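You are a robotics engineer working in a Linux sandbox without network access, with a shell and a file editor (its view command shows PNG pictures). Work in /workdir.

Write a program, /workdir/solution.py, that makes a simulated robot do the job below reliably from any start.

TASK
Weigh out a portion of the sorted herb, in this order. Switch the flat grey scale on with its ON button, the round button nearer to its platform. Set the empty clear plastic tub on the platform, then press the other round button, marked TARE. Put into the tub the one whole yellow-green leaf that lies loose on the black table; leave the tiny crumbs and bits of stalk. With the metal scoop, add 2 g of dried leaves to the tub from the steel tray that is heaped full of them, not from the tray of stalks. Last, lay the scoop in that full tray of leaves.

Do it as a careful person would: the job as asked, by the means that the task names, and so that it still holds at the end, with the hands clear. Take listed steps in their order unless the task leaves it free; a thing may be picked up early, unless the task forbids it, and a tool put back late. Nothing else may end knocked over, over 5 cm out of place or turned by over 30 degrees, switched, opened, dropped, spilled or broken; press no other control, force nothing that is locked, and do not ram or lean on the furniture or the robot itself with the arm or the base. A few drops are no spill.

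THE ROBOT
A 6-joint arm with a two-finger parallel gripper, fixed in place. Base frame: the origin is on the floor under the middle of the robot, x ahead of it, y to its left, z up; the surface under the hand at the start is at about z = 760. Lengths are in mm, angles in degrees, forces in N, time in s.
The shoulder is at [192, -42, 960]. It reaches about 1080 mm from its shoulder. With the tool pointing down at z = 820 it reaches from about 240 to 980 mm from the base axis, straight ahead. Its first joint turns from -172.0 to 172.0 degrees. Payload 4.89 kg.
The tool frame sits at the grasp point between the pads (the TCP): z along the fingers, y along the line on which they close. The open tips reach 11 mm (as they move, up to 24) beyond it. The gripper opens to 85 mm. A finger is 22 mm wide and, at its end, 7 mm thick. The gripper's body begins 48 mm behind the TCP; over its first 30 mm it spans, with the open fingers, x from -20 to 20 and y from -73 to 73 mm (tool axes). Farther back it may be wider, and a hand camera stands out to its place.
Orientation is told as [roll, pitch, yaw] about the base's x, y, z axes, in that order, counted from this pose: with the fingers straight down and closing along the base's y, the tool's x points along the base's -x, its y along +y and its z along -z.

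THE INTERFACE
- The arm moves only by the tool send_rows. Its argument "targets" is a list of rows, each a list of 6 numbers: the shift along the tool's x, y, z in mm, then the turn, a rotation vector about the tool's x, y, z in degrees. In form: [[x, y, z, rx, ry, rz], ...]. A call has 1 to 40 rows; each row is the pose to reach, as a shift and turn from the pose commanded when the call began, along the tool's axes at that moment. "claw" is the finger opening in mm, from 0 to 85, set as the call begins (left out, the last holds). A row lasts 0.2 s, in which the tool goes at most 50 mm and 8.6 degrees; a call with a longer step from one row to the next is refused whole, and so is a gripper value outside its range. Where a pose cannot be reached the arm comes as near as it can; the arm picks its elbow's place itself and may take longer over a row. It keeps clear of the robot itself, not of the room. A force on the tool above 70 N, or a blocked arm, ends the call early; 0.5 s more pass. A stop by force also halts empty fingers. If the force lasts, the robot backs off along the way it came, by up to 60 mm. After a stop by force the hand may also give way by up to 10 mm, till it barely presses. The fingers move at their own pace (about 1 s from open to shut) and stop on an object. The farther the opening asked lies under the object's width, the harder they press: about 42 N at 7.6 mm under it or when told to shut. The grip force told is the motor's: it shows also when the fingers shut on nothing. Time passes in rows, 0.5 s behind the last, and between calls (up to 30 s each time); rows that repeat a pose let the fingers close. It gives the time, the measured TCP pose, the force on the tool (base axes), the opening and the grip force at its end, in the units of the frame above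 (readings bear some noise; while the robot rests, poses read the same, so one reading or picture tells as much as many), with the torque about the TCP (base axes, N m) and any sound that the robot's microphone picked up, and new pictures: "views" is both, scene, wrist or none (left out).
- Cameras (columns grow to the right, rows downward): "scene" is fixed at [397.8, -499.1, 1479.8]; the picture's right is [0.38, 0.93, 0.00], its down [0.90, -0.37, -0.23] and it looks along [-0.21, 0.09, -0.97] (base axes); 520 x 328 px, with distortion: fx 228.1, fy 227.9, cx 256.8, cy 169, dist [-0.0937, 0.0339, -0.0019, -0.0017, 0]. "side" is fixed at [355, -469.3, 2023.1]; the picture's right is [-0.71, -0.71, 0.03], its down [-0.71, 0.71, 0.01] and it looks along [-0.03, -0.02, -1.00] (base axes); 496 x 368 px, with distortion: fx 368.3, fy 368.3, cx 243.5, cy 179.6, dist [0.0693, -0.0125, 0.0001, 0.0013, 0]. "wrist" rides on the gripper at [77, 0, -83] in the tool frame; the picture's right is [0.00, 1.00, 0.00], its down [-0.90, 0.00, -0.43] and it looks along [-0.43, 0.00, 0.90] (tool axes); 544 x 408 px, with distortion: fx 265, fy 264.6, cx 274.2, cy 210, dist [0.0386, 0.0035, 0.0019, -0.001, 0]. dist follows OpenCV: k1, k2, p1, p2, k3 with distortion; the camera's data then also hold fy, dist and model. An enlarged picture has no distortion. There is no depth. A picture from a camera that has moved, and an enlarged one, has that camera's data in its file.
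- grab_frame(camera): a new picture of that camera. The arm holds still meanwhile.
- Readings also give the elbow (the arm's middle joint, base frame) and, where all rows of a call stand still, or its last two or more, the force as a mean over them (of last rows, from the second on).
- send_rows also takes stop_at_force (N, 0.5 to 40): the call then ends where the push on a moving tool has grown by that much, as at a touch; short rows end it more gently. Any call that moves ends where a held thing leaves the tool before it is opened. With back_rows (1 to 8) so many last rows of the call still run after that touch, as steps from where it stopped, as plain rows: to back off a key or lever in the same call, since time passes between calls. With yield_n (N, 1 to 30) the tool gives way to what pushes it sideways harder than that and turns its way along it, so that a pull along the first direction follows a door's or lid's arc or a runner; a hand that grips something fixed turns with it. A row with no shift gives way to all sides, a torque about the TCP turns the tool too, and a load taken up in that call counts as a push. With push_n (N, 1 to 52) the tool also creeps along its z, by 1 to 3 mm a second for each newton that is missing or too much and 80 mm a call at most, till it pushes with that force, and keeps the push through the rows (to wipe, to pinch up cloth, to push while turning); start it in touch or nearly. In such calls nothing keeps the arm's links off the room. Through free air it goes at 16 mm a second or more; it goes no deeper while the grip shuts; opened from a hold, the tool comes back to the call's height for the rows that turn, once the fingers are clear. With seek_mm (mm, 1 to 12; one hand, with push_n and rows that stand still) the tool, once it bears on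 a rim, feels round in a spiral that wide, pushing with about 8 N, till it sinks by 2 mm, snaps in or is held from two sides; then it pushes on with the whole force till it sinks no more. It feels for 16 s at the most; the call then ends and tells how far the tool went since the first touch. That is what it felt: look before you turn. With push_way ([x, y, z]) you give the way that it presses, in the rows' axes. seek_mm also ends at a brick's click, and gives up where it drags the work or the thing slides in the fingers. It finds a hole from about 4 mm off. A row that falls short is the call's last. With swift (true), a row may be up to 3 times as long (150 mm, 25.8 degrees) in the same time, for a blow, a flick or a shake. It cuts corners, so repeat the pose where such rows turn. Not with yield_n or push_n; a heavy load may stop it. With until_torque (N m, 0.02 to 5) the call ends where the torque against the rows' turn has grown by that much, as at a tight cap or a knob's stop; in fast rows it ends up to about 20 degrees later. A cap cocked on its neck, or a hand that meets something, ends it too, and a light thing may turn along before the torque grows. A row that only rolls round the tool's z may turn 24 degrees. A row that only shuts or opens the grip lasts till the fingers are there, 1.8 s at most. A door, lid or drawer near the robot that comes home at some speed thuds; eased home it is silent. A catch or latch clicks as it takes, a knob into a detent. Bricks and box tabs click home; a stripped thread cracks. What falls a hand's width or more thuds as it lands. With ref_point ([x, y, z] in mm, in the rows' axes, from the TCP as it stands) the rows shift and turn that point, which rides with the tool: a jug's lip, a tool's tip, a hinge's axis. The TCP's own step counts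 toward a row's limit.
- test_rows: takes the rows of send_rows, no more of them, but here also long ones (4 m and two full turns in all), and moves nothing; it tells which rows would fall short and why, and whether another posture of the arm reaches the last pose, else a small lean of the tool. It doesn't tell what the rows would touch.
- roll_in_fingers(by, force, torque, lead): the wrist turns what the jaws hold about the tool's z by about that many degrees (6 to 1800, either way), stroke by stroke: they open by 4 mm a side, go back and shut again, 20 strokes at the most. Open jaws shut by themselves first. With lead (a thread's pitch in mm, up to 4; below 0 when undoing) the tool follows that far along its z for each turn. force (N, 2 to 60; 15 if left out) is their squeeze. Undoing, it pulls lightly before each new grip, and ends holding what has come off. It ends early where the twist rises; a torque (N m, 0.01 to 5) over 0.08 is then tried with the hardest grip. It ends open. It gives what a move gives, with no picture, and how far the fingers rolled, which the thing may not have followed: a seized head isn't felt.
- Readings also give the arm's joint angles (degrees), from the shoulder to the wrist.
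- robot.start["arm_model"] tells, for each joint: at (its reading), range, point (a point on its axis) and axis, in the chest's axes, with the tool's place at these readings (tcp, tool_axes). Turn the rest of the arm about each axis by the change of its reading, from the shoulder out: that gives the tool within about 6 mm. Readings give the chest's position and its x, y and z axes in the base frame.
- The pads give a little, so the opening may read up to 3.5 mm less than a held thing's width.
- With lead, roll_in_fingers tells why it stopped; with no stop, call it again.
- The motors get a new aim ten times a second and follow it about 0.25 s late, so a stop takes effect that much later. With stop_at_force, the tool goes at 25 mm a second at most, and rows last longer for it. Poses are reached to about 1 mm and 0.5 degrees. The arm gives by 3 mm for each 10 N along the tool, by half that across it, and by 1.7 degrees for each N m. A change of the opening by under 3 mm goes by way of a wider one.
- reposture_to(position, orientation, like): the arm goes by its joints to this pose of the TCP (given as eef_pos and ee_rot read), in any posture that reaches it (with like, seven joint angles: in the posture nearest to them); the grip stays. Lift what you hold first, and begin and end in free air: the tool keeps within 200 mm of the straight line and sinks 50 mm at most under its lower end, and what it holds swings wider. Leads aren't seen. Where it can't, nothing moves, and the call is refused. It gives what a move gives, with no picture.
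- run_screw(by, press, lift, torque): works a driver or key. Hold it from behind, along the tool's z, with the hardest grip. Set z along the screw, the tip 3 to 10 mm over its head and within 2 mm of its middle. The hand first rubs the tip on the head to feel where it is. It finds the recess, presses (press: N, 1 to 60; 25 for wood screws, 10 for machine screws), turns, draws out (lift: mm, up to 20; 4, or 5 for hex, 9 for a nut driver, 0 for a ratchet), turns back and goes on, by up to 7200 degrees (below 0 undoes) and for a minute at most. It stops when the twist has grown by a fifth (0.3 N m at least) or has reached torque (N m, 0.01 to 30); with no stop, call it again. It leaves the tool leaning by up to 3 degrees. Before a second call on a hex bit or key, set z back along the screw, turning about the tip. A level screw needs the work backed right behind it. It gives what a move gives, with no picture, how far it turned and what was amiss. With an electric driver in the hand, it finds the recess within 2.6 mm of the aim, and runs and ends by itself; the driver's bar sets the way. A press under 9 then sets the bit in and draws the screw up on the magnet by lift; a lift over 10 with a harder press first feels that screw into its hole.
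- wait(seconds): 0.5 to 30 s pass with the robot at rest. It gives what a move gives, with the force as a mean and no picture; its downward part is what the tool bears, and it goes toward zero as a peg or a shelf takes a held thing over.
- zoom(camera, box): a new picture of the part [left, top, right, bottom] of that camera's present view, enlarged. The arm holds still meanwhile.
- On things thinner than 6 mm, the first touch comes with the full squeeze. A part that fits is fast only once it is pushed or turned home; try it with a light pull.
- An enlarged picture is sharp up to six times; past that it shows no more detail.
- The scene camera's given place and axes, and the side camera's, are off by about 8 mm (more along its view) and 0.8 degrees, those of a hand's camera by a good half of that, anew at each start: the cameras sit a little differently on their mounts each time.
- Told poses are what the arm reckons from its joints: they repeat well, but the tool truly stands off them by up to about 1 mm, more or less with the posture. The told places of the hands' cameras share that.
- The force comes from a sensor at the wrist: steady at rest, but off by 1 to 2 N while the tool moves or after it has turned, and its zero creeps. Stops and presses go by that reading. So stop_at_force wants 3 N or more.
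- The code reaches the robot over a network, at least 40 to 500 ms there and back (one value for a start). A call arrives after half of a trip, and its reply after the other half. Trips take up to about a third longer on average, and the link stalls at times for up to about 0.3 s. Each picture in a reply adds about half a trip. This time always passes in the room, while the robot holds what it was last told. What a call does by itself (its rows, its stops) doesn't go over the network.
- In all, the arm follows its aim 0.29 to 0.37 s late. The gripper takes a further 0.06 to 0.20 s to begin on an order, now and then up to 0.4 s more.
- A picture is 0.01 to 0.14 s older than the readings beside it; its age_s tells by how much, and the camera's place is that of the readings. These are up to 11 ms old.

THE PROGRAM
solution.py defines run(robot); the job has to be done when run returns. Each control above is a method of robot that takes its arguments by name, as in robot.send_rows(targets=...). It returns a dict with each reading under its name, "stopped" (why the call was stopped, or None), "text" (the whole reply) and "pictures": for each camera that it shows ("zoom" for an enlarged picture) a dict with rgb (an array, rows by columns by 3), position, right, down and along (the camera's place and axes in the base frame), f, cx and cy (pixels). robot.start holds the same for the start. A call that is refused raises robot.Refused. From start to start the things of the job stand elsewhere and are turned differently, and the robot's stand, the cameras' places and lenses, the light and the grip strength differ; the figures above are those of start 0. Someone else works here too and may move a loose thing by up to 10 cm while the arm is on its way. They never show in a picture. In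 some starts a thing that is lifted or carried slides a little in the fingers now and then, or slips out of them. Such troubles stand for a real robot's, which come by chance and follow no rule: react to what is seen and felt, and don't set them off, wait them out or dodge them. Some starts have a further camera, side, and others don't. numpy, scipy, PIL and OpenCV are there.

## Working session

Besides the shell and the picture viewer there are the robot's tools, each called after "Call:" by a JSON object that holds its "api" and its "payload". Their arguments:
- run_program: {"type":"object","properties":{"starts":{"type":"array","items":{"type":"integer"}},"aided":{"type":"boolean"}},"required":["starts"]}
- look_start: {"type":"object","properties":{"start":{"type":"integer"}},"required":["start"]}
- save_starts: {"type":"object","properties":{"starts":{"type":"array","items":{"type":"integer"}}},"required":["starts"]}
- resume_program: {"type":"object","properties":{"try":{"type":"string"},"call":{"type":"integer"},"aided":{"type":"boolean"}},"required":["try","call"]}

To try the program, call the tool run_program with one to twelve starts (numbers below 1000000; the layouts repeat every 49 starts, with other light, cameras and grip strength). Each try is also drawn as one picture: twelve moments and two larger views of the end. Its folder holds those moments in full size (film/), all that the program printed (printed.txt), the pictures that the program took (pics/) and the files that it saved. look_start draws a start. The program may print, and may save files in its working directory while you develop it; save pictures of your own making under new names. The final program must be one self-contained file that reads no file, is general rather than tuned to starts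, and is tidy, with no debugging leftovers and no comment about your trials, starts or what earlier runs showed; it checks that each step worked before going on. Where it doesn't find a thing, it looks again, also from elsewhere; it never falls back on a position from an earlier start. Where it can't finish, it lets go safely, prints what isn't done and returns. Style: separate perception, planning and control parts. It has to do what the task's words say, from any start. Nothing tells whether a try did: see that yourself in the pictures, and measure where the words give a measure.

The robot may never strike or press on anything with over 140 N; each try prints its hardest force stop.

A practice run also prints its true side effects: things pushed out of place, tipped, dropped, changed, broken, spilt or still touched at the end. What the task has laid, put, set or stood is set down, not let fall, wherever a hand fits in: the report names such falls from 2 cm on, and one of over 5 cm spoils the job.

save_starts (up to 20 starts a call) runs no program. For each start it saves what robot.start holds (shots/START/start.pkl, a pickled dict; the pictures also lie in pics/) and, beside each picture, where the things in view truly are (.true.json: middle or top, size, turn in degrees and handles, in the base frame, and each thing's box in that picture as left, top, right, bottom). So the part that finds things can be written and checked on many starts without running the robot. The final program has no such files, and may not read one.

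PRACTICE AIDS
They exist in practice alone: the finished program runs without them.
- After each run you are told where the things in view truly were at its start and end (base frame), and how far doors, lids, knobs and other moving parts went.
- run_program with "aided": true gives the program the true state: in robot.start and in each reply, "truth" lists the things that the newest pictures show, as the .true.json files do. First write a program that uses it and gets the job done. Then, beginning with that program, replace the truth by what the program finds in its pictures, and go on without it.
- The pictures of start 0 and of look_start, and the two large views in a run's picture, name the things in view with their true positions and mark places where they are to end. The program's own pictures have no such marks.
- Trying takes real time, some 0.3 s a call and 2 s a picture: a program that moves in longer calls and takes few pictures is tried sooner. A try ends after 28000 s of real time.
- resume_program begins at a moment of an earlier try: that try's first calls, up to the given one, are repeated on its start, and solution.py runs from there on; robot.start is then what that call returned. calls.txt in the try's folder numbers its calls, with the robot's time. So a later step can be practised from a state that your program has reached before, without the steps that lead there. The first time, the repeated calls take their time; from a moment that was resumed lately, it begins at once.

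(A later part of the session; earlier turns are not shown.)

```bash
cd /workdir && cat src/a_geometry.py src/b_vision.py
```

```text
"""Weighs out 2 g of dried herb: scale on, tub on it, tare, one leaf, scooped leaves, scoop into the tray.

Lengths are in mm, angles in degrees, forces in N and masses in g, all in the robot's base frame.
"""
from dataclasses import dataclass, replace
from typing import NamedTuple

import cv2
import numpy as np
from scipy import fft
from scipy.spatial.transform import Rotation

# ======================================================================================================
# Geometry
# ======================================================================================================

TABLE_Z = 760.0
UP = np.array([0.0, 0.0, 1.0])
TOOL_DOWN = np.diag([-1.0, 1.0, -1.0])
LENS_IN_TOOL = np.array([77.0, 0.0, -83.0])


def turn(axes, degrees):
    return Rotation.from_euler(axes, degrees, degrees=True).as_matrix()


def angle_between(axes, other):
    return float(np.degrees(np.arccos(np.clip((np.trace(axes.T @ other) - 1) / 2, -1, 1))))


def wrap(angle, period=360.0):
    return (angle + period / 2) % period - period / 2


def toward(heading):
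    return np.array([np.cos(np.radians(heading)), np.sin(np.radians(heading)), 0.0])


def heading_of(vector):
    return float(np.degrees(np.arctan2(vector[1], vector[0])))


def tool_axes(heading, lean=0.0, roll=0.0):
    """Tool pointing down with its camera side toward `heading`; `lean` swings the fingertips that way."""
    return turn("z", heading + 180) @ TOOL_DOWN @ turn("y", lean) @ turn("x", roll)


class Pose(NamedTuple):
    position: np.ndarray
    axes: np.ndarray

    def at(self, local):
        return np.asarray(local, float) @ self.axes.T + self.position

    def __matmul__(self, inner):
        return Pose(self.at(inner.position), self.axes @ inner.axes)

    @property
    def inverse(self):
        return Pose(-self.position @ self.axes, self.axes.T)

    def shifted(self, offset):
        return Pose(self.position + offset, self.axes)


def pose_of(reply):
    return Pose(np.array(reply["eef_pos"], float), turn("xyz", reply["ee_rot"]) @ TOOL_DOWN)


@dataclass
class Place:
    """Where a thing lies, and how well it matched its model there."""
    x: float
    y: float
    z: float = TABLE_Z
    yaw: float = 0.0
    pitch: float = 0.0
    roll: float = 0.0
    score: float = 0.0

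    @property
    def origin(self):
        return np.array([self.x, self.y, self.z])

    @property
    def pose(self):
        return Pose(self.origin, turn("ZYX", [self.yaw, self.pitch, self.roll]))

    def at(self, local):
        return self.pose.at(local)

    def local(self, point):
        return self.pose.inverse.at(point)

    def distance(self, other):
        return float(np.hypot(self.x - other.x, self.y - other.y))

    def turned_like(self, other):
        """The same place of a thing that looks alike from both ends, with the yaw nearer to the other's."""
        if abs(wrap(self.yaw - other.yaw)) <= 90:
            return self
        return replace(self, yaw=wrap(self.yaw + 180), pitch=-self.pitch, roll=-self.roll)


# ======================================================================================================
# Perception: cameras and outline matching
# ======================================================================================================

class View:
    """One picture and the camera that took it. `tool` and `opening` are given for the hand's camera."""

    def __init__(self, picture, tool=None, opening=85.0, mount=np.zeros(6)):
        self.rgb = np.ascontiguousarray(picture["rgb"], np.uint8)
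        self.size = np.array(self.rgb.shape[1::-1])
        self.focal = np.array([picture["f"], picture.get("fy", picture["f"])], float)
        self.middle = np.array([picture["cx"], picture["cy"]], float)
        self.dist = np.array(picture.get("dist", np.zeros(5)), float)
        self.told_origin = np.array(picture["position"], float)
        self.told_axes = Rotation.from_matrix(
            np.column_stack([picture["right"], picture["down"], picture["along"]])).as_matrix()
        self.tool = tool
        self.remount(mount)
        self.blur = max(1.0, self.focal[0] / 700)
        self.shade = cv2.GaussianBlur(np.log(self.rgb.mean(axis=2, dtype=np.float32) + 25), (0, 0), 0.6 * self.blur)
        self.clear = np.ones(self.shade.shape, np.uint8)
        if tool is not None:
            for part in finger_hulls(opening):
                self.hide(tool.at(part))

    def remount(self, mount):
        """Corrects the told camera by a shift (mm) and a turn (degrees) along its own axes."""
        self.origin = self.told_origin + self.told_axes @ mount[:3]
        self.axes = self.told_axes @ cv2.Rodrigues(np.radians(mount[3:]))[0]

    def hide(self, points):
        """Leaves out the part of the picture that a convex body covers."""
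        corners = np.clip(self.project(points), -3000, 3000).astype(np.int32)
        cv2.fillConvexPoly(self.clear, cv2.convexHull(corners), 0)

    def dim_plants(self, grey):
        """Makes leaves look as dark as the table, so that steel stands out against them."""
        red, green, blue = np.moveaxis(cv2.medianBlur(self.rgb, 3) / np.float32(grey), -1, 0)
        steel = (blue - 2 * (np.minimum(red, green) - blue).clip(0)).clip(0) * np.float32(grey[2])
        self.shade = cv2.GaussianBlur(np.log(steel + 40), (0, 0), 0.6 * self.blur)
        return self

    def project(self, points):
        local = (np.asarray(points, float) - self.origin) @ self.axes
        flat = local[..., :2] / np.maximum(local[..., 2:], 1e-3)
        if self.dist.any():
            x, y = flat[..., 0], flat[..., 1]
            square = np.minimum(x * x + y * y, 2.5)
            k1, k2, p1, p2, _ = self.dist
            radial = 1 + k1 * square + k2 * square ** 2
            x, y = np.clip(x, -2, 2), np.clip(y, -2, 2)
            flat = flat * radial[..., None] + np.stack([2 * p1 * x * y + p2 * (square + 2 * x * x),
                                                        p1 * (square + 2 * y * y) + 2 * p2 * x * y], -1)
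        return self.middle + self.focal * flat

    def sample(self, image, pixels, blend=cv2.INTER_LINEAR):
        grid = np.atleast_2d(np.clip(pixels, -1e4, 1e4)).astype(np.float32)
        found = cv2.remap(image, grid.reshape(-1, grid.shape[-2], 2), None, blend, borderMode=cv2.BORDER_REPLICATE)
        return found.reshape(np.shape(pixels)[:-1] + image.shape[2:])

    def shows(self, pixels):
        inside = np.all((pixels > 2) & (pixels < self.size - 3), axis=-1)
        return inside & (self.sample(self.clear, pixels, cv2.INTER_NEAREST) > 0)

    def on_table(self):
        """The spot of the table that lies in the middle of the picture's free part."""
        ray = self.axes @ [0, 0 if self.tool is None else -0.2, 1]
        return Place(*(self.origin + ray * (TABLE_Z - self.origin[2]) / min(ray[2], -0.3))[:2])

    def mm_per_pixel(self, point):
        return float(np.linalg.norm(point - self.origin) / self.focal[0])

    def flatten(self, image, points):
        """The image at a grid of points in space, and where that is in sight."""
        pixels = self.project(points)
        step = np.linalg.norm(points[0, 1] - points[0, 0]) / self.mm_per_pixel(points.mean(axis=(0, 1)))
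        if step > 1.3:
            image = cv2.GaussianBlur(image, (0, 0), 0.4 * step)
        return self.sample(image, pixels), self.shows(pixels)


def box_corners(x, y, z):
    return np.array(np.meshgrid(x, y, z), float).reshape(3, -1).T


def finger_hulls(opening):
    """Convex bodies in the tool frame that hold the two fingers and their links."""
    half, tip = opening / 2, 25 - 13 * (opening / 85) ** 2
    for side in (-1, 1):
        yield np.vstack([box_corners((-12, 13), (side * (half - 2), side * (half + 11)), (tip,)),
                         box_corners((-12, 13), (side * (half - 2), side * (half + 18)), (tip - 22, tip - 45))])
        yield np.vstack([box_corners((-14, 14), (side * half, side * (half + 32)), (tip - 42,)),
                         box_corners((-18, 18), (side * (half - 15), side * 70), (-62,))])


def grid_on(place, x, y, step, height):
    """Points on a level plane of a thing's own frame; rows run along its y, columns along its x."""
    xs, ys = np.meshgrid(np.arange(x[0], x[1] + step / 2, step), np.arange(y[0], y[1] + step / 2, step))
    return place.at(np.stack([xs, ys, np.full_like(xs, height)], -1))


@dataclass
class Outline:
    """Points on a thing's edges, the outward direction at each, and which side is brighter (0: either)."""
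    points: np.ndarray
    outward: np.ndarray
    along: np.ndarray
    inner_brighter: np.ndarray

    @classmethod
    def through(cls, corners, inner_brighter=0, spacing=4.0):
        """An open line through the corners, which has the inside on its left as seen from above."""
        corners = np.asarray(corners, float)
        way = np.r_[0, np.cumsum(np.linalg.norm(np.diff(corners, axis=0), axis=1))]
        ends = np.linspace(0, way[-1], max(2, int(round(way[-1] / spacing)) + 1))
        line = np.column_stack([np.interp(ends, way, column) for column in corners.T])
        along = np.diff(line, axis=0)
        along /= np.linalg.norm(along, axis=1, keepdims=True)
        return cls((line[1:] + line[:-1]) / 2, np.cross(along, UP), along, np.full(len(along), float(inner_brighter)))

    @classmethod
    def rounded(cls, x, y, radius, height, inner_brighter=0, spacing=4.0):
        corners = []
        for quarter, (cx, cy) in enumerate([(x[1] - radius, y[1] - radius), (x[0] + radius, y[1] - radius),
                                            (x[0] + radius, y[0] + radius), (x[1] - radius, y[0] + radius)]):
            corners += [[cx, cy, height] + radius * toward(90 * quarter + angle) for angle in range(0, 91, 10)]
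        return cls.through(corners + corners[:1], inner_brighter, spacing)

    def __add__(self, other):
        return Outline(*(np.concatenate(pair) for pair in zip(vars(self).values(), vars(other).values())))

    def placed(self, pose):
        return Outline(pose.at(self.points), self.outward @ pose.axes.T, self.along @ pose.axes.T, self.inner_brighter)


def edge_field(view, points):
    """Per grid point: the direction of the edge there and its doubled angle, both fading for weak edges."""
    shade, seen = view.flatten(view.shade, points)
    gx, gy = (cv2.Sobel(shade, cv2.CV_32F, *order, scale=0.125) for order in ((1, 0), (0, 1)))
    size = np.sqrt(gx * gx + gy * gy + 0.03 ** 2)
    seen = cv2.erode(seen.astype(np.uint8), np.ones((3, 3), np.uint8))
    gx, gy = gx / size * seen, gy / size * seen
    return np.dstack([gx, gy, gx * gx - gy * gy, 2 * gx * gy])


def search(views, outline, near, reach, headings, step, count):
    """The places within `reach` of `near`, and as high and tilted, where an outline best matches the views."""
    outline = outline.placed(replace(near, x=0, y=0, z=0, yaw=0).pose)
    levels = np.round(outline.points[:, 2] / 15)
    radius = int(np.linalg.norm(outline.points[:, :2], axis=1).max() / step) + 2
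    cells = int(reach / step)
    side = cv2.getOptimalDFTSize(2 * (cells + radius) + 1)
    span = np.array([-cells - radius, side - 1 - cells - radius]) * step
    spectra = {}
    for level in np.unique(levels):
        points = grid_on(Place(*near.origin), span, span, step, outline.points[levels == level, 2].mean())
        spectra[level] = fft.rfft2(np.mean([edge_field(view, points) for view in views], axis=0), axes=(0, 1))
    best = np.full((2 * cells + 1,) * 2, -np.inf)
    best_heading = np.zeros_like(best)
    for heading in headings:
        turned, total = outline.placed(Pose(np.zeros(3), turn("z", heading))), 0
        nx, ny = (turned.outward[:, :2] / np.linalg.norm(turned.outward[:, :2], axis=1, keepdims=True)).T
        either = turned.inner_brighter == 0
        weights = np.column_stack([-nx * turned.inner_brighter, -ny * turned.inner_brighter,
                                   (nx * nx - ny * ny) * either, 2 * nx * ny * either])
        column, row = np.round(turned.points[:, :2] / step).astype(int).T + radius
        for level, spectrum in spectra.items():
            stencil, chosen = np.zeros((side, side, 4), np.float32), levels == level
            np.add.at(stencil, (row[chosen], column[chosen]), weights[chosen])
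            total = total + (spectrum * fft.rfft2(stencil, axes=(0, 1)).conj()).sum(axis=2)
        match = fft.irfft2(total, (side, side))[:len(best), :len(best)] / len(levels)
        best_heading[match > best] = heading
        best = np.maximum(best, match)
    places = []
    for _ in range(count):
        row, column = np.unravel_index(np.argmax(best), best.shape)
        places.append(replace(near, x=near.x + (column - cells) * step, y=near.y + (row - cells) * step,
                              yaw=best_heading[row, column]))
        cv2.circle(best, (int(column), int(row)), int(20 / step), -1.0, -1)
    return places


def nearest_edges(view, outline, reach):
    """For each outline point in sight: the nearest fitting edge, its normal in the picture and its strength."""
    pixels = view.project(outline.points)
    along = view.project(outline.points + outline.along) - pixels
    along /= np.linalg.norm(along, axis=1, keepdims=True) + 1e-9
    normals = along[:, ::-1] * [1, -1]
    outward = np.sum((view.project(outline.points + outline.outward) - pixels) * normals, axis=1)
    normals *= np.where(outward < 0, -1, 1)[:, None]
    unit = view.blur
    reach = max(reach / view.mm_per_pixel(outline.points.mean(axis=0)), 1.2 * unit)
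    offsets = np.arange(-np.ceil(2 * reach / unit) - 2, np.ceil(2 * reach / unit) + 3) * unit / 2
    line = pixels[:, None] + offsets[:, None] * normals[:, None]
    strips = [view.sample(view.shade, line + side * unit * along[:, None]) for side in (-1.5, 0, 1.5)]
    profile = np.mean(strips, axis=0)
    fall = profile[:, :-2] - profile[:, 2:]
    slant = np.abs(strips[0] - strips[2])[:, 1:-1] / 3
    fall = np.where(outline.inner_brighter[:, None] == 0, np.abs(fall), fall * outline.inner_brighter[:, None])
    before, peak, after = fall[:, :-2], fall[:, 1:-1], fall[:, 2:]
    strength = np.clip(peak - slant[:, 1:-1], 0, None) * (peak >= before) * (peak >= after)
    strength /= strength + 0.02
    best = np.argmax(strength * np.exp(-0.5 * (offsets[2:-2] / reach) ** 2), axis=1)
    pick = np.arange(len(best)), best
    nudge = (after - before)[pick] / (2 * (2 * peak - before - after)[pick] + 1e-9)
    found = offsets[2:-2][best] + np.clip(nudge, -0.5, 0.5) * unit / 2
    seen = view.shows(pixels) & view.shows(line[:, 0]) & view.shows(line[:, -1])
    return pixels + found[:, None] * normals, normals, strength[pick] * seen, seen


def fit(views, shape, guess, slack, reaches=(8, 5, 3, 2, 1.5)):
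    """Adjusts numbers until the outline shape(numbers) lies on the views' edges; `slack` is their leeway."""
    guess, numbers = np.array(guess, float), np.array(guess, float)
    for reach in reaches:
        outline = shape(numbers)
        edges = [nearest_edges(view, outline, reach) for view in views]
        softness = [max(0.35 * reach / view.mm_per_pixel(outline.points.mean(axis=0)), 0.5 * view.blur)
                    for view in views]
        strength = np.concatenate([edge[2] for edge in edges])

        def misses(trial):
            points = shape(trial).points
            return np.concatenate([np.sum((view.project(points) - edge[0]) * edge[1], axis=1) / soft
                                   for view, edge, soft in zip(views, edges, softness)])

        miss = misses(numbers)
        slopes = np.column_stack([(misses(numbers + 0.01 * step) - miss) / 0.01 for step in np.diag(slack)])
        drift, change = (numbers - guess) / slack, np.zeros(len(guess))
        for _ in range(4):
            weights = 0.2 * strength / (1 + (miss + slopes @ change) ** 2)
            change = -np.linalg.solve(slopes.T @ (slopes * weights[:, None]) + np.eye(len(guess)),
                                      slopes.T @ (weights * miss) + drift)
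        numbers = numbers + change * slack
    shape(numbers)
    return numbers


def agreement(views, outline):
    """How well an outline lies on the views' edges, from 0 to 1; less where under half of it is in sight."""
    total = shown = 0.0
    for view in views:
        edges, _, strength, seen = nearest_edges(view, outline, 1.5)
        miss = np.linalg.norm(edges - view.project(outline.points), axis=1)
        leeway = max(0.8 * view.blur, 1.0 / view.mm_per_pixel(outline.points.mean(axis=0)))
        total += np.sum(strength * np.exp(-0.5 * (miss / leeway) ** 2))
        shown += seen.sum()
    return float(total / max(shown, 0.5 * len(outline.points)))


def refine(views, outline, place, reaches=(8, 5, 3, 2, 1.5), **leeway):
    """Fits a thing's x, y and yaw to the views, and also its z, pitch or roll where they are given leeway."""
    leeway = dict(x=10.0, y=10.0, yaw=8.0) | leeway

    def moved(numbers):
        return replace(place, **dict(zip(leeway, map(float, numbers))))

    found = moved(fit(views, lambda numbers: outline.placed(moved(numbers).pose),
                      [getattr(place, name) for name in leeway], np.array(list(leeway.values())), reaches))
    return replace(found, score=agreement(views, outline.placed(found.pose)))


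def best_first(places):
    return sorted(places, key=lambda place: -place.score)


def locate(views, outline, near, reach, headings, step=3.0, count=4):
    """Searches for an outline and refines the best matches."""
    rough = search(views, outline, near, reach, headings, step, count)
    return best_first(refine(views, outline, place) for place in rough)
```

```bash
cd /workdir && cat src/c_things.py dev/aid2.py dev/r3.py tools/lg.sh tools/rec.py build.sh
```

```text
# ======================================================================================================
# Perception: the things of the job
# ======================================================================================================

# The scale's frame: origin on the table under the middle of the platform, x away from the display.
PLATFORM_HEIGHT = 21.0
ON_BUTTON, TARE_BUTTON = np.array([-98.0, -15.0, 19.0]), np.array([-119.0, -15.0, 19.0])
DISPLAY_MIDDLE = np.array([-108.0, 35.0, 18.0])
DISPLAY = (Outline.rounded((-126.2, -89.7), (-3.3, 74.2), 1, 18.2, -1, spacing=3)
           + Outline.rounded((-122.7, -93.4), (1.2, 69.5), 1, 18.3, 1, spacing=3)
           + Outline.rounded((-141.7, -84.7), (-41.7, 77.7), 1, 18, spacing=3))
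SCALE = (DISPLAY + Outline.rounded((-148.3, 85), (-82.7, 82.7), 12, 16.3)
         + Outline.rounded((-77.2, 76), (-73.8, 73.8), 13, PLATFORM_HEIGHT))

# The tub's frame has y along its length, a tray's frame has x along its length.
TUB_HALF, TUB_HEIGHT = np.array([73.6, 93.6]), 44.7
TUB = (Outline.rounded((-73.6, 73.6), (-93.6, 93.6), 24, TUB_HEIGHT, 1)
       + Outline.rounded((-69.3, 69.3), (-89.2, 89.2), 20, TUB_HEIGHT, -1)
       + Outline.rounded((-57.9, 57.9), (-77.7, 77.7), 14, 1.2, -1, spacing=6)
       + Outline.rounded((-54, 54), (-73.8, 73.8), 12, 1.2, 1, spacing=6))
TRAY = (Outline.rounded((-160, 160), (-113, 113), 32, 44, 1, spacing=6)
        + Outline.rounded((-147, 147), (-100, 100), 20, 44, 0, spacing=6))

# The scoop's frame: origin in the middle of the back plate's top edge, x toward the lip, z out of the bowl.
SCOOP_LIP = np.array([102.0, 0.0, -19.7])
SCOOP_NECK = np.array([-30.0, 0.0, -5.7])
SCOOP_DEPTH, RESTING_ROLL = 27.5, 12.8
SCOOP_RIM = np.array([[0, -30, 0]] + [[59.5 + 42.5 * np.cos(a) ** 0.72, 30 * np.sin(a), -19.7 * np.cos(a) ** 0.86]
                                      for a in np.radians(np.linspace(-89.9, 89.9, 25))] + [[0, 30, 0]])
HANDLE_SIDE = np.array([[-4, 6.5, -5.7], [-16, 6, -5.7], [-30, 7.5, -5.7], [-44, 10, -5.7], [-54, 10.3, -5.7],
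                        [-62, 7.5, -5.7], [-66, 2.5, -5.7]])
BOWL = Outline.through(SCOOP_RIM, spacing=3) + Outline.through([[0, 30, 0], [0, -30, 0]], spacing=2.5)
SCOOP = (replace(BOWL, inner_brighter=np.ones(len(BOWL.points)))
         + Outline.through(np.vstack([HANDLE_SIDE, HANDLE_SIDE[::-1] * [1, -1, 1]]), 1))

LEAF_LENGTH, LEAF_WIDTH = 44.0, 26.0


def accepted(places, least):
    places = best_first(places)
    return places[0] if places and places[0].score >= least else None


def find_scale(view, near, reach):
    return accepted(locate([view], SCALE, near, reach, range(0, 360, 6), step=5, count=3), 0.42)


def find_display(view, scale):
    """The scale's place as its display alone shows it, within a few mm of the known one."""
    rough, = search([view], DISPLAY, scale, 9, [scale.yaw], 1.0, 1)
    return accepted([refine([view], DISPLAY, place, (3, 2, 1.5)) for place in (rough, scale)], 0.5)


def display_in_place(view, scale):
    seen = find_display(view, scale)
    return bool(seen) and np.linalg.norm(seen.at(DISPLAY_MIDDLE) - scale.at(DISPLAY_MIDDLE)) < 5


def calibrate(views, scale):
    """The hand camera's true seat on its mount and the scale's place, from views of the scale."""
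    def shape(numbers):
        for view in views:
            view.remount(numbers[3:])
        return SCALE.placed(Place(numbers[0], numbers[1], yaw=numbers[2]).pose)

    numbers = fit(views, shape, np.r_[scale.x, scale.y, scale.yaw, np.zeros(6)],
                  np.array([15, 15, 3, 4, 4, 7, 0.5, 0.5, 0.5]), (14, 10, 7, 5, 3, 2, 1.5, 1.5))
    poorest = min(agreement([view], shape(numbers)) for view in views)
    return numbers[3:], Place(numbers[0], numbers[1], yaw=numbers[2], score=poorest)


def find_tub(view, near, reach):
    """The tub, standing on the table, on the platform or aslant between the two."""
    level = [place for height in (0, PLATFORM_HEIGHT)
             for place in locate([view], TUB, Place(near.x, near.y, TABLE_Z + height), reach, range(0, 180, 5))]
    best = best_first(level)[0]
    aslant = refine([view], TUB, best, z=10.0, pitch=6.0, roll=6.0)
    tub = accepted([best, replace(aslant, score=aslant.score - 0.12)], 0.5)
    return tub and tub.turned_like(near)


def find_scoop(view, near, reach, taken):
    """The scoop, lying on its bowl on the table; `taken` tells the spots where other things stand."""
    rough = search([view], SCOOP, Place(near.x, near.y, TABLE_Z + SCOOP_DEPTH), reach, range(0, 360, 6), 3, 6)
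    return accepted([refine([view], SCOOP, replace(place, roll=roll), roll=6.0) for place in rough
                     if not taken(place.at([30, 0, 0])) for roll in (RESTING_ROLL, -RESTING_ROLL)], 0.48)


def find_fallen_scoop(views, near, reach):
    """The scoop in any pose, also on other things or upside down, from views taken from several sides."""
    rough = [place for height in (25, 45, 70) for place in
             search(views[:1], SCOOP, Place(near.x, near.y, TABLE_Z + height), reach, range(0, 360, 6), 3, 3)]
    return accepted([refine(views, SCOOP, replace(place, roll=roll), (12, 8, 5, 3, 2, 1.5), z=12, pitch=12, roll=15)
                     for place in rough for roll in (0, 180)], 0.42)


def scoop_in_hand(view, hold):
    """The scoop's pose in the tool frame as the view shows it, near `hold`; None if it is not made out."""
    def slid(numbers):
        spin = cv2.Rodrigues(np.radians(numbers[3:]))[0]
        return hold @ Pose(numbers[:3] + SCOOP_NECK - spin @ SCOOP_NECK, spin)

    def shape(numbers):
        return BOWL.placed(view.tool @ slid(numbers))

    fits = []
    for roll, pitch in ((0, 0), (0, -6), (12, 0), (-12, 0), (0, 6), (0, 12), (0, 18), (0, 25), (0, 32)):
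        numbers = fit([view], shape, [0, 0, 0, roll, pitch, 0], np.array([3, 1.5, 2, 10, 8, 3]), (5, 3, 2, 1.5, 1))
        fits.append((agreement([view], shape(numbers)) - 0.002 * np.linalg.norm(numbers[3:]), slid(numbers)))
    score, found = max(fits, key=lambda entry: entry[0])
    return found if score > 0.42 else None


def platform_colour(views, scale):
    """The grey of the scale's platform, against which other colours are judged."""
    points = grid_on(scale, (-55, 55), (-55, 55), 5, PLATFORM_HEIGHT)
    colours = [np.median(view.sample(view.rgb, view.project(points)), axis=(0, 1)) for view in views]
    return sorted(colours, key=sum)[(len(colours) - 1) // 2]


def plant_mask(rgb, grey, least=0.2):
    """Where a picture is yellow-green to tan."""
    red, green, blue = np.moveaxis(rgb.astype(np.float32) / grey.astype(np.float32), -1, 0)
    lesser, redness = np.minimum(red, green), np.log((red + 0.05) / (green + 0.05))
    return ((lesser - blue) / (lesser + 0.1) > least) & (redness > -0.1) & (redness < 0.45)


def find_leaf(view, near, reach, grey):
    """The whole leaf that lies by itself; its yaw runs along its length."""
    step = float(np.clip(view.mm_per_pixel(near.origin), 0.8, 1.5))
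    points = grid_on(Place(*near.origin), (-reach, reach), (-reach, reach), step, 4)
    rgb, seen = view.flatten(view.rgb, points)
    mask = (plant_mask(rgb, grey, 0.24) & seen).astype(np.uint8)
    solid = cv2.morphologyEx(mask, cv2.MORPH_OPEN, cv2.getStructuringElement(cv2.MORPH_ELLIPSE, (5, 5)))
    count, labels, stats, _ = cv2.connectedComponentsWithStats(solid)
    leaves = []
    for label in range(1, count):
        if not 350 < stats[label, cv2.CC_STAT_AREA] * step ** 2 < 1100:
            continue
        blob = points[labels == label][:, :2]
        spread, ways = np.linalg.eigh(np.cov(blob.T))
        width, length = 4 * np.sqrt(spread)
        leaf = Place(*blob.mean(axis=0), near.z, heading_of(ways[:, 1]))
        ring = view.project(leaf.at([toward(a) * [32, 25, 0] + UP * 4 for a in range(0, 360, 10)]))
        crowded = np.mean(plant_mask(view.sample(view.rgb, ring), grey, 0.24))
        leaf.score = float(np.exp(-((length - 38) / 9) ** 2 - ((width - 23) / 7) ** 2 - (crowded / 0.25) ** 2))
        leaves.append(leaf.turned_like(near))
    return accepted(leaves, 0.55)


def find_trays(view, grey):
    """The steel trays in a view, fullest first; a tray's score is the share of its floor under herb."""
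    trays = []
    for tray in locate([view], TRAY, view.on_table(), 400, range(0, 180, 4), step=4, count=6):
        if tray.score > 0.45 and all(tray.distance(other) > 200 for other in trays):
            rgb, seen = view.flatten(view.rgb, grid_on(tray, (-120, 120), (-75, 75), 4, 22))
            trays.append(replace(tray, score=(plant_mask(rgb, grey) & seen).sum() / max(seen.sum(), seen.size / 2)))
    return best_first(trays)


def herb_area_in_tub(view, tub, grey):
    """The area of the tub's floor, in square mm, that lies under leaves."""
    step = 0.7
    rgb, seen = view.flatten(view.rgb, grid_on(tub, (-62, 62), (-82, 82), step, 5))
    return float((plant_mask(rgb, grey) & seen).sum() * step ** 2)


def load_mask(views, hold, grey):
    """Leaves on the held scoop: they keep their place in pictures between which the hand has moved."""
    first = views[0]
    margin = np.vstack([SCOOP_RIM, SCOOP_RIM[1:-1] * [1.2, 1.5, 1], SCOOP_RIM[1:-1] * [1.2, 1.5, 0]])
    region = np.zeros(first.shade.shape, np.uint8)
    cv2.fillConvexPoly(region, cv2.convexHull(first.project((first.tool @ hold).at(margin)).astype(np.int32)), 1)
    mask = region > 0
    for view in views:
        mask &= plant_mask(cv2.GaussianBlur(view.rgb, (0, 0), 0.8), grey, 0.22)
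    for view in views[1:]:
        change = first.shade - view.shade
        change -= cv2.GaussianBlur(change, (0, 0), 3)
        detail = first.shade + view.shade
        detail -= cv2.GaussianBlur(detail, (0, 0), 3)
        mask &= cv2.GaussianBlur(change ** 2, (0, 0), 2.5) < 0.2 * cv2.GaussianBlur(detail ** 2, (0, 0), 2.5)
    return cv2.morphologyEx(mask.astype(np.uint8), cv2.MORPH_OPEN, np.ones((2, 2), np.uint8))


def load_area(views, hold, grey):
    """The area, in square mm, of the leaves that the held scoop carries."""
    bowl = (views[0].tool @ hold).at([60, 0, -15])
    depth = (bowl - views[0].origin) @ views[0].axes[:, 2]
    return float(load_mask(views, hold, grey).sum() * (depth / views[0].focal[0]) ** 2)


DIGIT_ROWS = """
    ...+++... ...+##... ...+++... ..++#++.. .....++.. .+######. ...+#++.. .###++++. ..++#++.. ..+###+..
    ..#####.. ..+###... .+#####+. .+#####+. ....+##.. .###++++. ..#####+. .#######. .+##+###. .###+##+.
    .+#+.+#+. .#####... .##...##. .##...##. ...+###.. .##...... .+#+.+##. ......##. .##...##. .##...##.
    .##...##. .#+.##... ......##. ......##. ...#++#.. .##...... .##...... .....+#+. .##...##. +##...+#.
    .##...##. ....##... ......##. .....+##. ..+#.+#.. .##+##+.. +##.+++.. .....##.. .+#+.+##. +##...+#+
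    .##...##. ....##... .....##+. ...+##+.. .+#..+#.. .#######. +######+. ....+#... ..#####.. .##+.+##.
    .##...##. ....##... ....##+.. ...+###+. .#+..+#.. .++...##+ +##+.+##. ....##... .+#+++#+. .+#####+.
    .##...##. ....##... ...##.... ......##. +#+..##+. ......+#+ +##...##+ ...+#+... +##...##+ ..+++.++.
    .##...##. ....##... ..##..... .+....##+ +#######+ ......+#+ .##...##+ ...##.... +#+...+#+ ......#+.
    .+#+.+#+. ....##... .##+..... +##...##+ .....##+. +##...##+ .##+..##. ..+##.... +##...##+ .##..+#+.
    ..#####.. .#######+ +#######. .#######. .....+#+. .#######. .+#####+. ..+#+.... .###+###. .+#####+.
    ...+++... .#######+ .+++++++. ..+###+.. ......+.. ..+###+.. ...+#++.. ..+++.... ..++#++.. ..+###+..
"""
DIGITS = [cv2.resize(np.float32([[".+#".index(dot) for dot in row] for row in DIGIT_ROWS.split()[digit::10]]),
                     None, fx=4, fy=4, interpolation=cv2.INTER_LINEAR) for digit in range(10)]
BLANK = "blank"


def read_display(view, scale):
    """The grams on the scale's display, BLANK if it is switched off, None if it cannot be read."""
    scale = find_display(view, scale)
    if scale is None:
        return None
    step, pitch = 0.4, 14.2
    across, down = np.meshgrid(np.arange(69, 2, -step), np.arange(-93.4, -122, -step))
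    points = scale.at(np.stack([down, across, np.full_like(down, 18.3)], -1))
    shade, seen = view.flatten(view.shade, points)
    if not seen.all():
        return None
    ink = cv2.morphologyEx(shade, cv2.MORPH_BLACKHAT, cv2.getStructuringElement(cv2.MORPH_ELLIPSE, (19, 19)))
    readings = []
    for count in (1, 2):
        number, worst = 0, 1.0
        for place in range(count):
            column = int(round((69 - 46.8 + (place - (count - 1) / 2) * pitch) / step))
            cell = ink[1:60, column - 23:column + 23]
            matches = [cv2.matchTemplate(cell, digit, cv2.TM_CCOEFF_NORMED).max() for digit in DIGITS]
            number, worst = 10 * number + int(np.argmax(matches)), min(worst, max(matches))
        readings.append((worst, number))
    match, number = max(readings)
    if match > 0.78:
        return number
    glare = np.mean(view.flatten(view.rgb, points)[0].min(axis=2) > 235)
    return BLANK if np.percentile(ink[8:52, 45:150], 90) < 0.05 and glare < 0.05 else None


import pickle, time
LOG=open('log.txt','w')
def log(*a):
    LOG.write(' '.join(str(np.round(x,2).tolist()) if isinstance(x,(np.ndarray,float)) else str(x) for x in a)+'\n'); LOG.flush()
def _short(x):
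    if isinstance(x,Place): return f'P({x.x:.0f},{x.y:.0f},{x.z-760:.0f} y{x.yaw:.0f} p{x.pitch:.0f} r{x.roll:.0f} s{x.score:.2f})'
    if isinstance(x,Pose): return f'Pose{x.position.round(1).tolist()}{Rotation.from_matrix(x.axes).as_euler("xyz",degrees=True).round(1).tolist()}'
    if isinstance(x,(list,tuple)): return '['+','.join(_short(y) for y in x[:4])+']'
    if isinstance(x,Grasp): return f'Grasp({_short(x.pose)} c{x.cost:.0f} f{x.final})'
    if isinstance(x,np.ndarray): return str(x.round(1).tolist())[:80]
    if isinstance(x,float): return f'{x:.2f}'
    return str(x)[:60] if not isinstance(x,View) else 'view'
class Spy:
    now=0; n=0; npic=0
    def __init__(s,robot): s.r=robot; s.start=robot.start; s.Refused=robot.Refused
    def __getattr__(s,k):
        def f(**kw):
            Spy.n+=1
            try: r=getattr(s.r,k)(**kw)
            except s.Refused as e: log('   refused',k,str(e)[:150]); raise
            Spy.now=r.get('time_s',Spy.now); Spy.npic+=bool(r.get('pictures'))
            if k=='send_rows' and 'out of reach' in r['text']: log('   REACH',r['text'][max(0,r['text'].index('out of reach')-60):][:200].replace('\n',' '),r['joint angles'])
            if k=='test_rows' and 'would fall' in r['text']: log('     no:',r['text'][r['text'].index('would fall'):][:110].replace('\n',' '))
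            if r.get('stopped'): log('   stop:',r['stopped'][:90],r['eef_pos'],r['wrist_force'])
            if 'heard' in r.get('text',''): log('   ',[l for l in r['text'].splitlines() if l.startswith('heard')])
            return r
        return f
def _traced(name,f,enter=False):
    def g(*a,**k):
        if enter: log(f'{Spy.now:.0f}s #{Spy.n} > {name}',*[x for x in a if isinstance(x,str)])
        try: r=f(*a,**k)
        except Exception as e: log(f'{Spy.now:.0f}s #{Spy.n} {name} raised',repr(e)); raise
        if not enter or r is not None: log(f'{Spy.now:.0f}s #{Spy.n} p{Spy.npic}   {name} =',_short(r))
        return r
    return g
for _n in ('calibrate','find_tub','find_scoop','find_fallen_scoop','find_leaf','find_trays','read_display','scoop_in_hand','herb_area_in_tub','load_area'):
    globals()[_n]=_traced(_n,globals()[_n])
for _c,_ns in ((Job,'survey switch_on place_tub tare add_leaf add_herb lay_scoop check_portion let_go close_in press load_scoop pour weigh take_back turn_scoop_over'),(Bench,'seek seek_trays check_scale follow_fallen_scoop')):
    for _n in _ns.split():
        if hasattr(_c,_n): setattr(_c,_n,_traced(_n,getattr(_c,_n),_n not in ('check_scale','follow_fallen_scoop')))
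Arm.grip=_traced('grip',Arm.grip)
_mi=Mishap.__init__
def _m(s,*a): _mi(s,*a); log('MISHAP',*a)
Mishap.__init__=_m
REC=[]
_vinit=View.__init__
def _vi(s,picture,tool=None,opening=85.0,mount=np.zeros(6)):
    _vinit(s,picture,tool,opening,mount); s.args=({k:v for k,v in picture.items() if k!='rgb'},tool and tuple(tool),opening,mount)
View.__init__=_vi
def keep(tag,v,**k):
    k={n:(('Place',vars(x)) if isinstance(x,Place) else ('Pose',tuple(x)) if isinstance(x,Pose) else x) for n,x in k.items()}
    REC.append(dict(tag=tag,png=cv2.imencode('.png',v.rgb[...,::-1])[1].tobytes(),args=v.args,**k))
    pickle.dump(REC,open('rec.pkl','wb'))
_run=run; JOB=[]; SUM=[]
_ji=Job.__init__
def _j(s,r): _ji(s,r); JOB.append(s)
Job.__init__=_j
_la=load_area
def load_area(vs,h,g):
    a=_la(vs,h,g); n=len(REC)
    for i,v in enumerate(vs): keep(f'load{n}_{i}',v,hold=h,grey=g,load=a,tray=JOB[0].bench.tray)
    SUM.append(round(a)); return a
_ri=Bench.reading_in
def _r(s,v):
    g=_ri(s,v)
    if JOB[0].hold:
        keep(f'hover{len(REC)}',v,hold=JOB[0].hold,tub=s.tub,scale=s.scale,shown=g); SUM.append(f'={g}')
    return g
Bench.reading_in=_r
_ff=find_fallen_scoop
def find_fallen_scoop(vs,near,reach):
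    p=_ff(vs,near,reach); n=len(REC)
    for i,v in enumerate(vs): keep(f'fallen{n}_{i}',v,near=near,found=p,grey=JOB[0].bench.grey)
    return p
def run(robot):
    _run(Spy(robot)); b=JOB[0].bench
    try: SUM.append(f'area {b.area_in_tub()-638:.0f}')
    except Exception: pass
    print(*SUM)
#!/bin/sh
# lg.sh run_dir from_regex nlines
grep -v '^     no:' runs/$1/log.txt | sed -n "/$2/,\$p" | head -${3:-40} | cut -c1-${4:-170}
exec(open('/workdir/tools/pv.py').read())
def recs(run):
    out={}
    for r in pickle.load(open(f'/workdir/runs/{run}/rec.pkl','rb')):
        for n,x in list(r.items()):
            if isinstance(x,tuple) and len(x)==2 and isinstance(x[0],str): r[n]=Place(**x[1]) if x[0]=='Place' else Pose(*x[1])
        p,tool,op,mount=r['args']; p=dict(p,rgb=cv2.imdecode(np.frombuffer(r['png'],np.uint8),1)[...,::-1].copy())
        r['v']=View(p,tool and Pose(*tool),op,mount); out[r['tag']]=r
    return out
def B(r): return r['v'].rgb[...,::-1].copy()
#!/bin/sh
cd /workdir; cat src/*.py $(for f in "$@"; do echo dev/$f.py; done) > solution.py; python3 -m py_compile solution.py && wc -l solution.py
```

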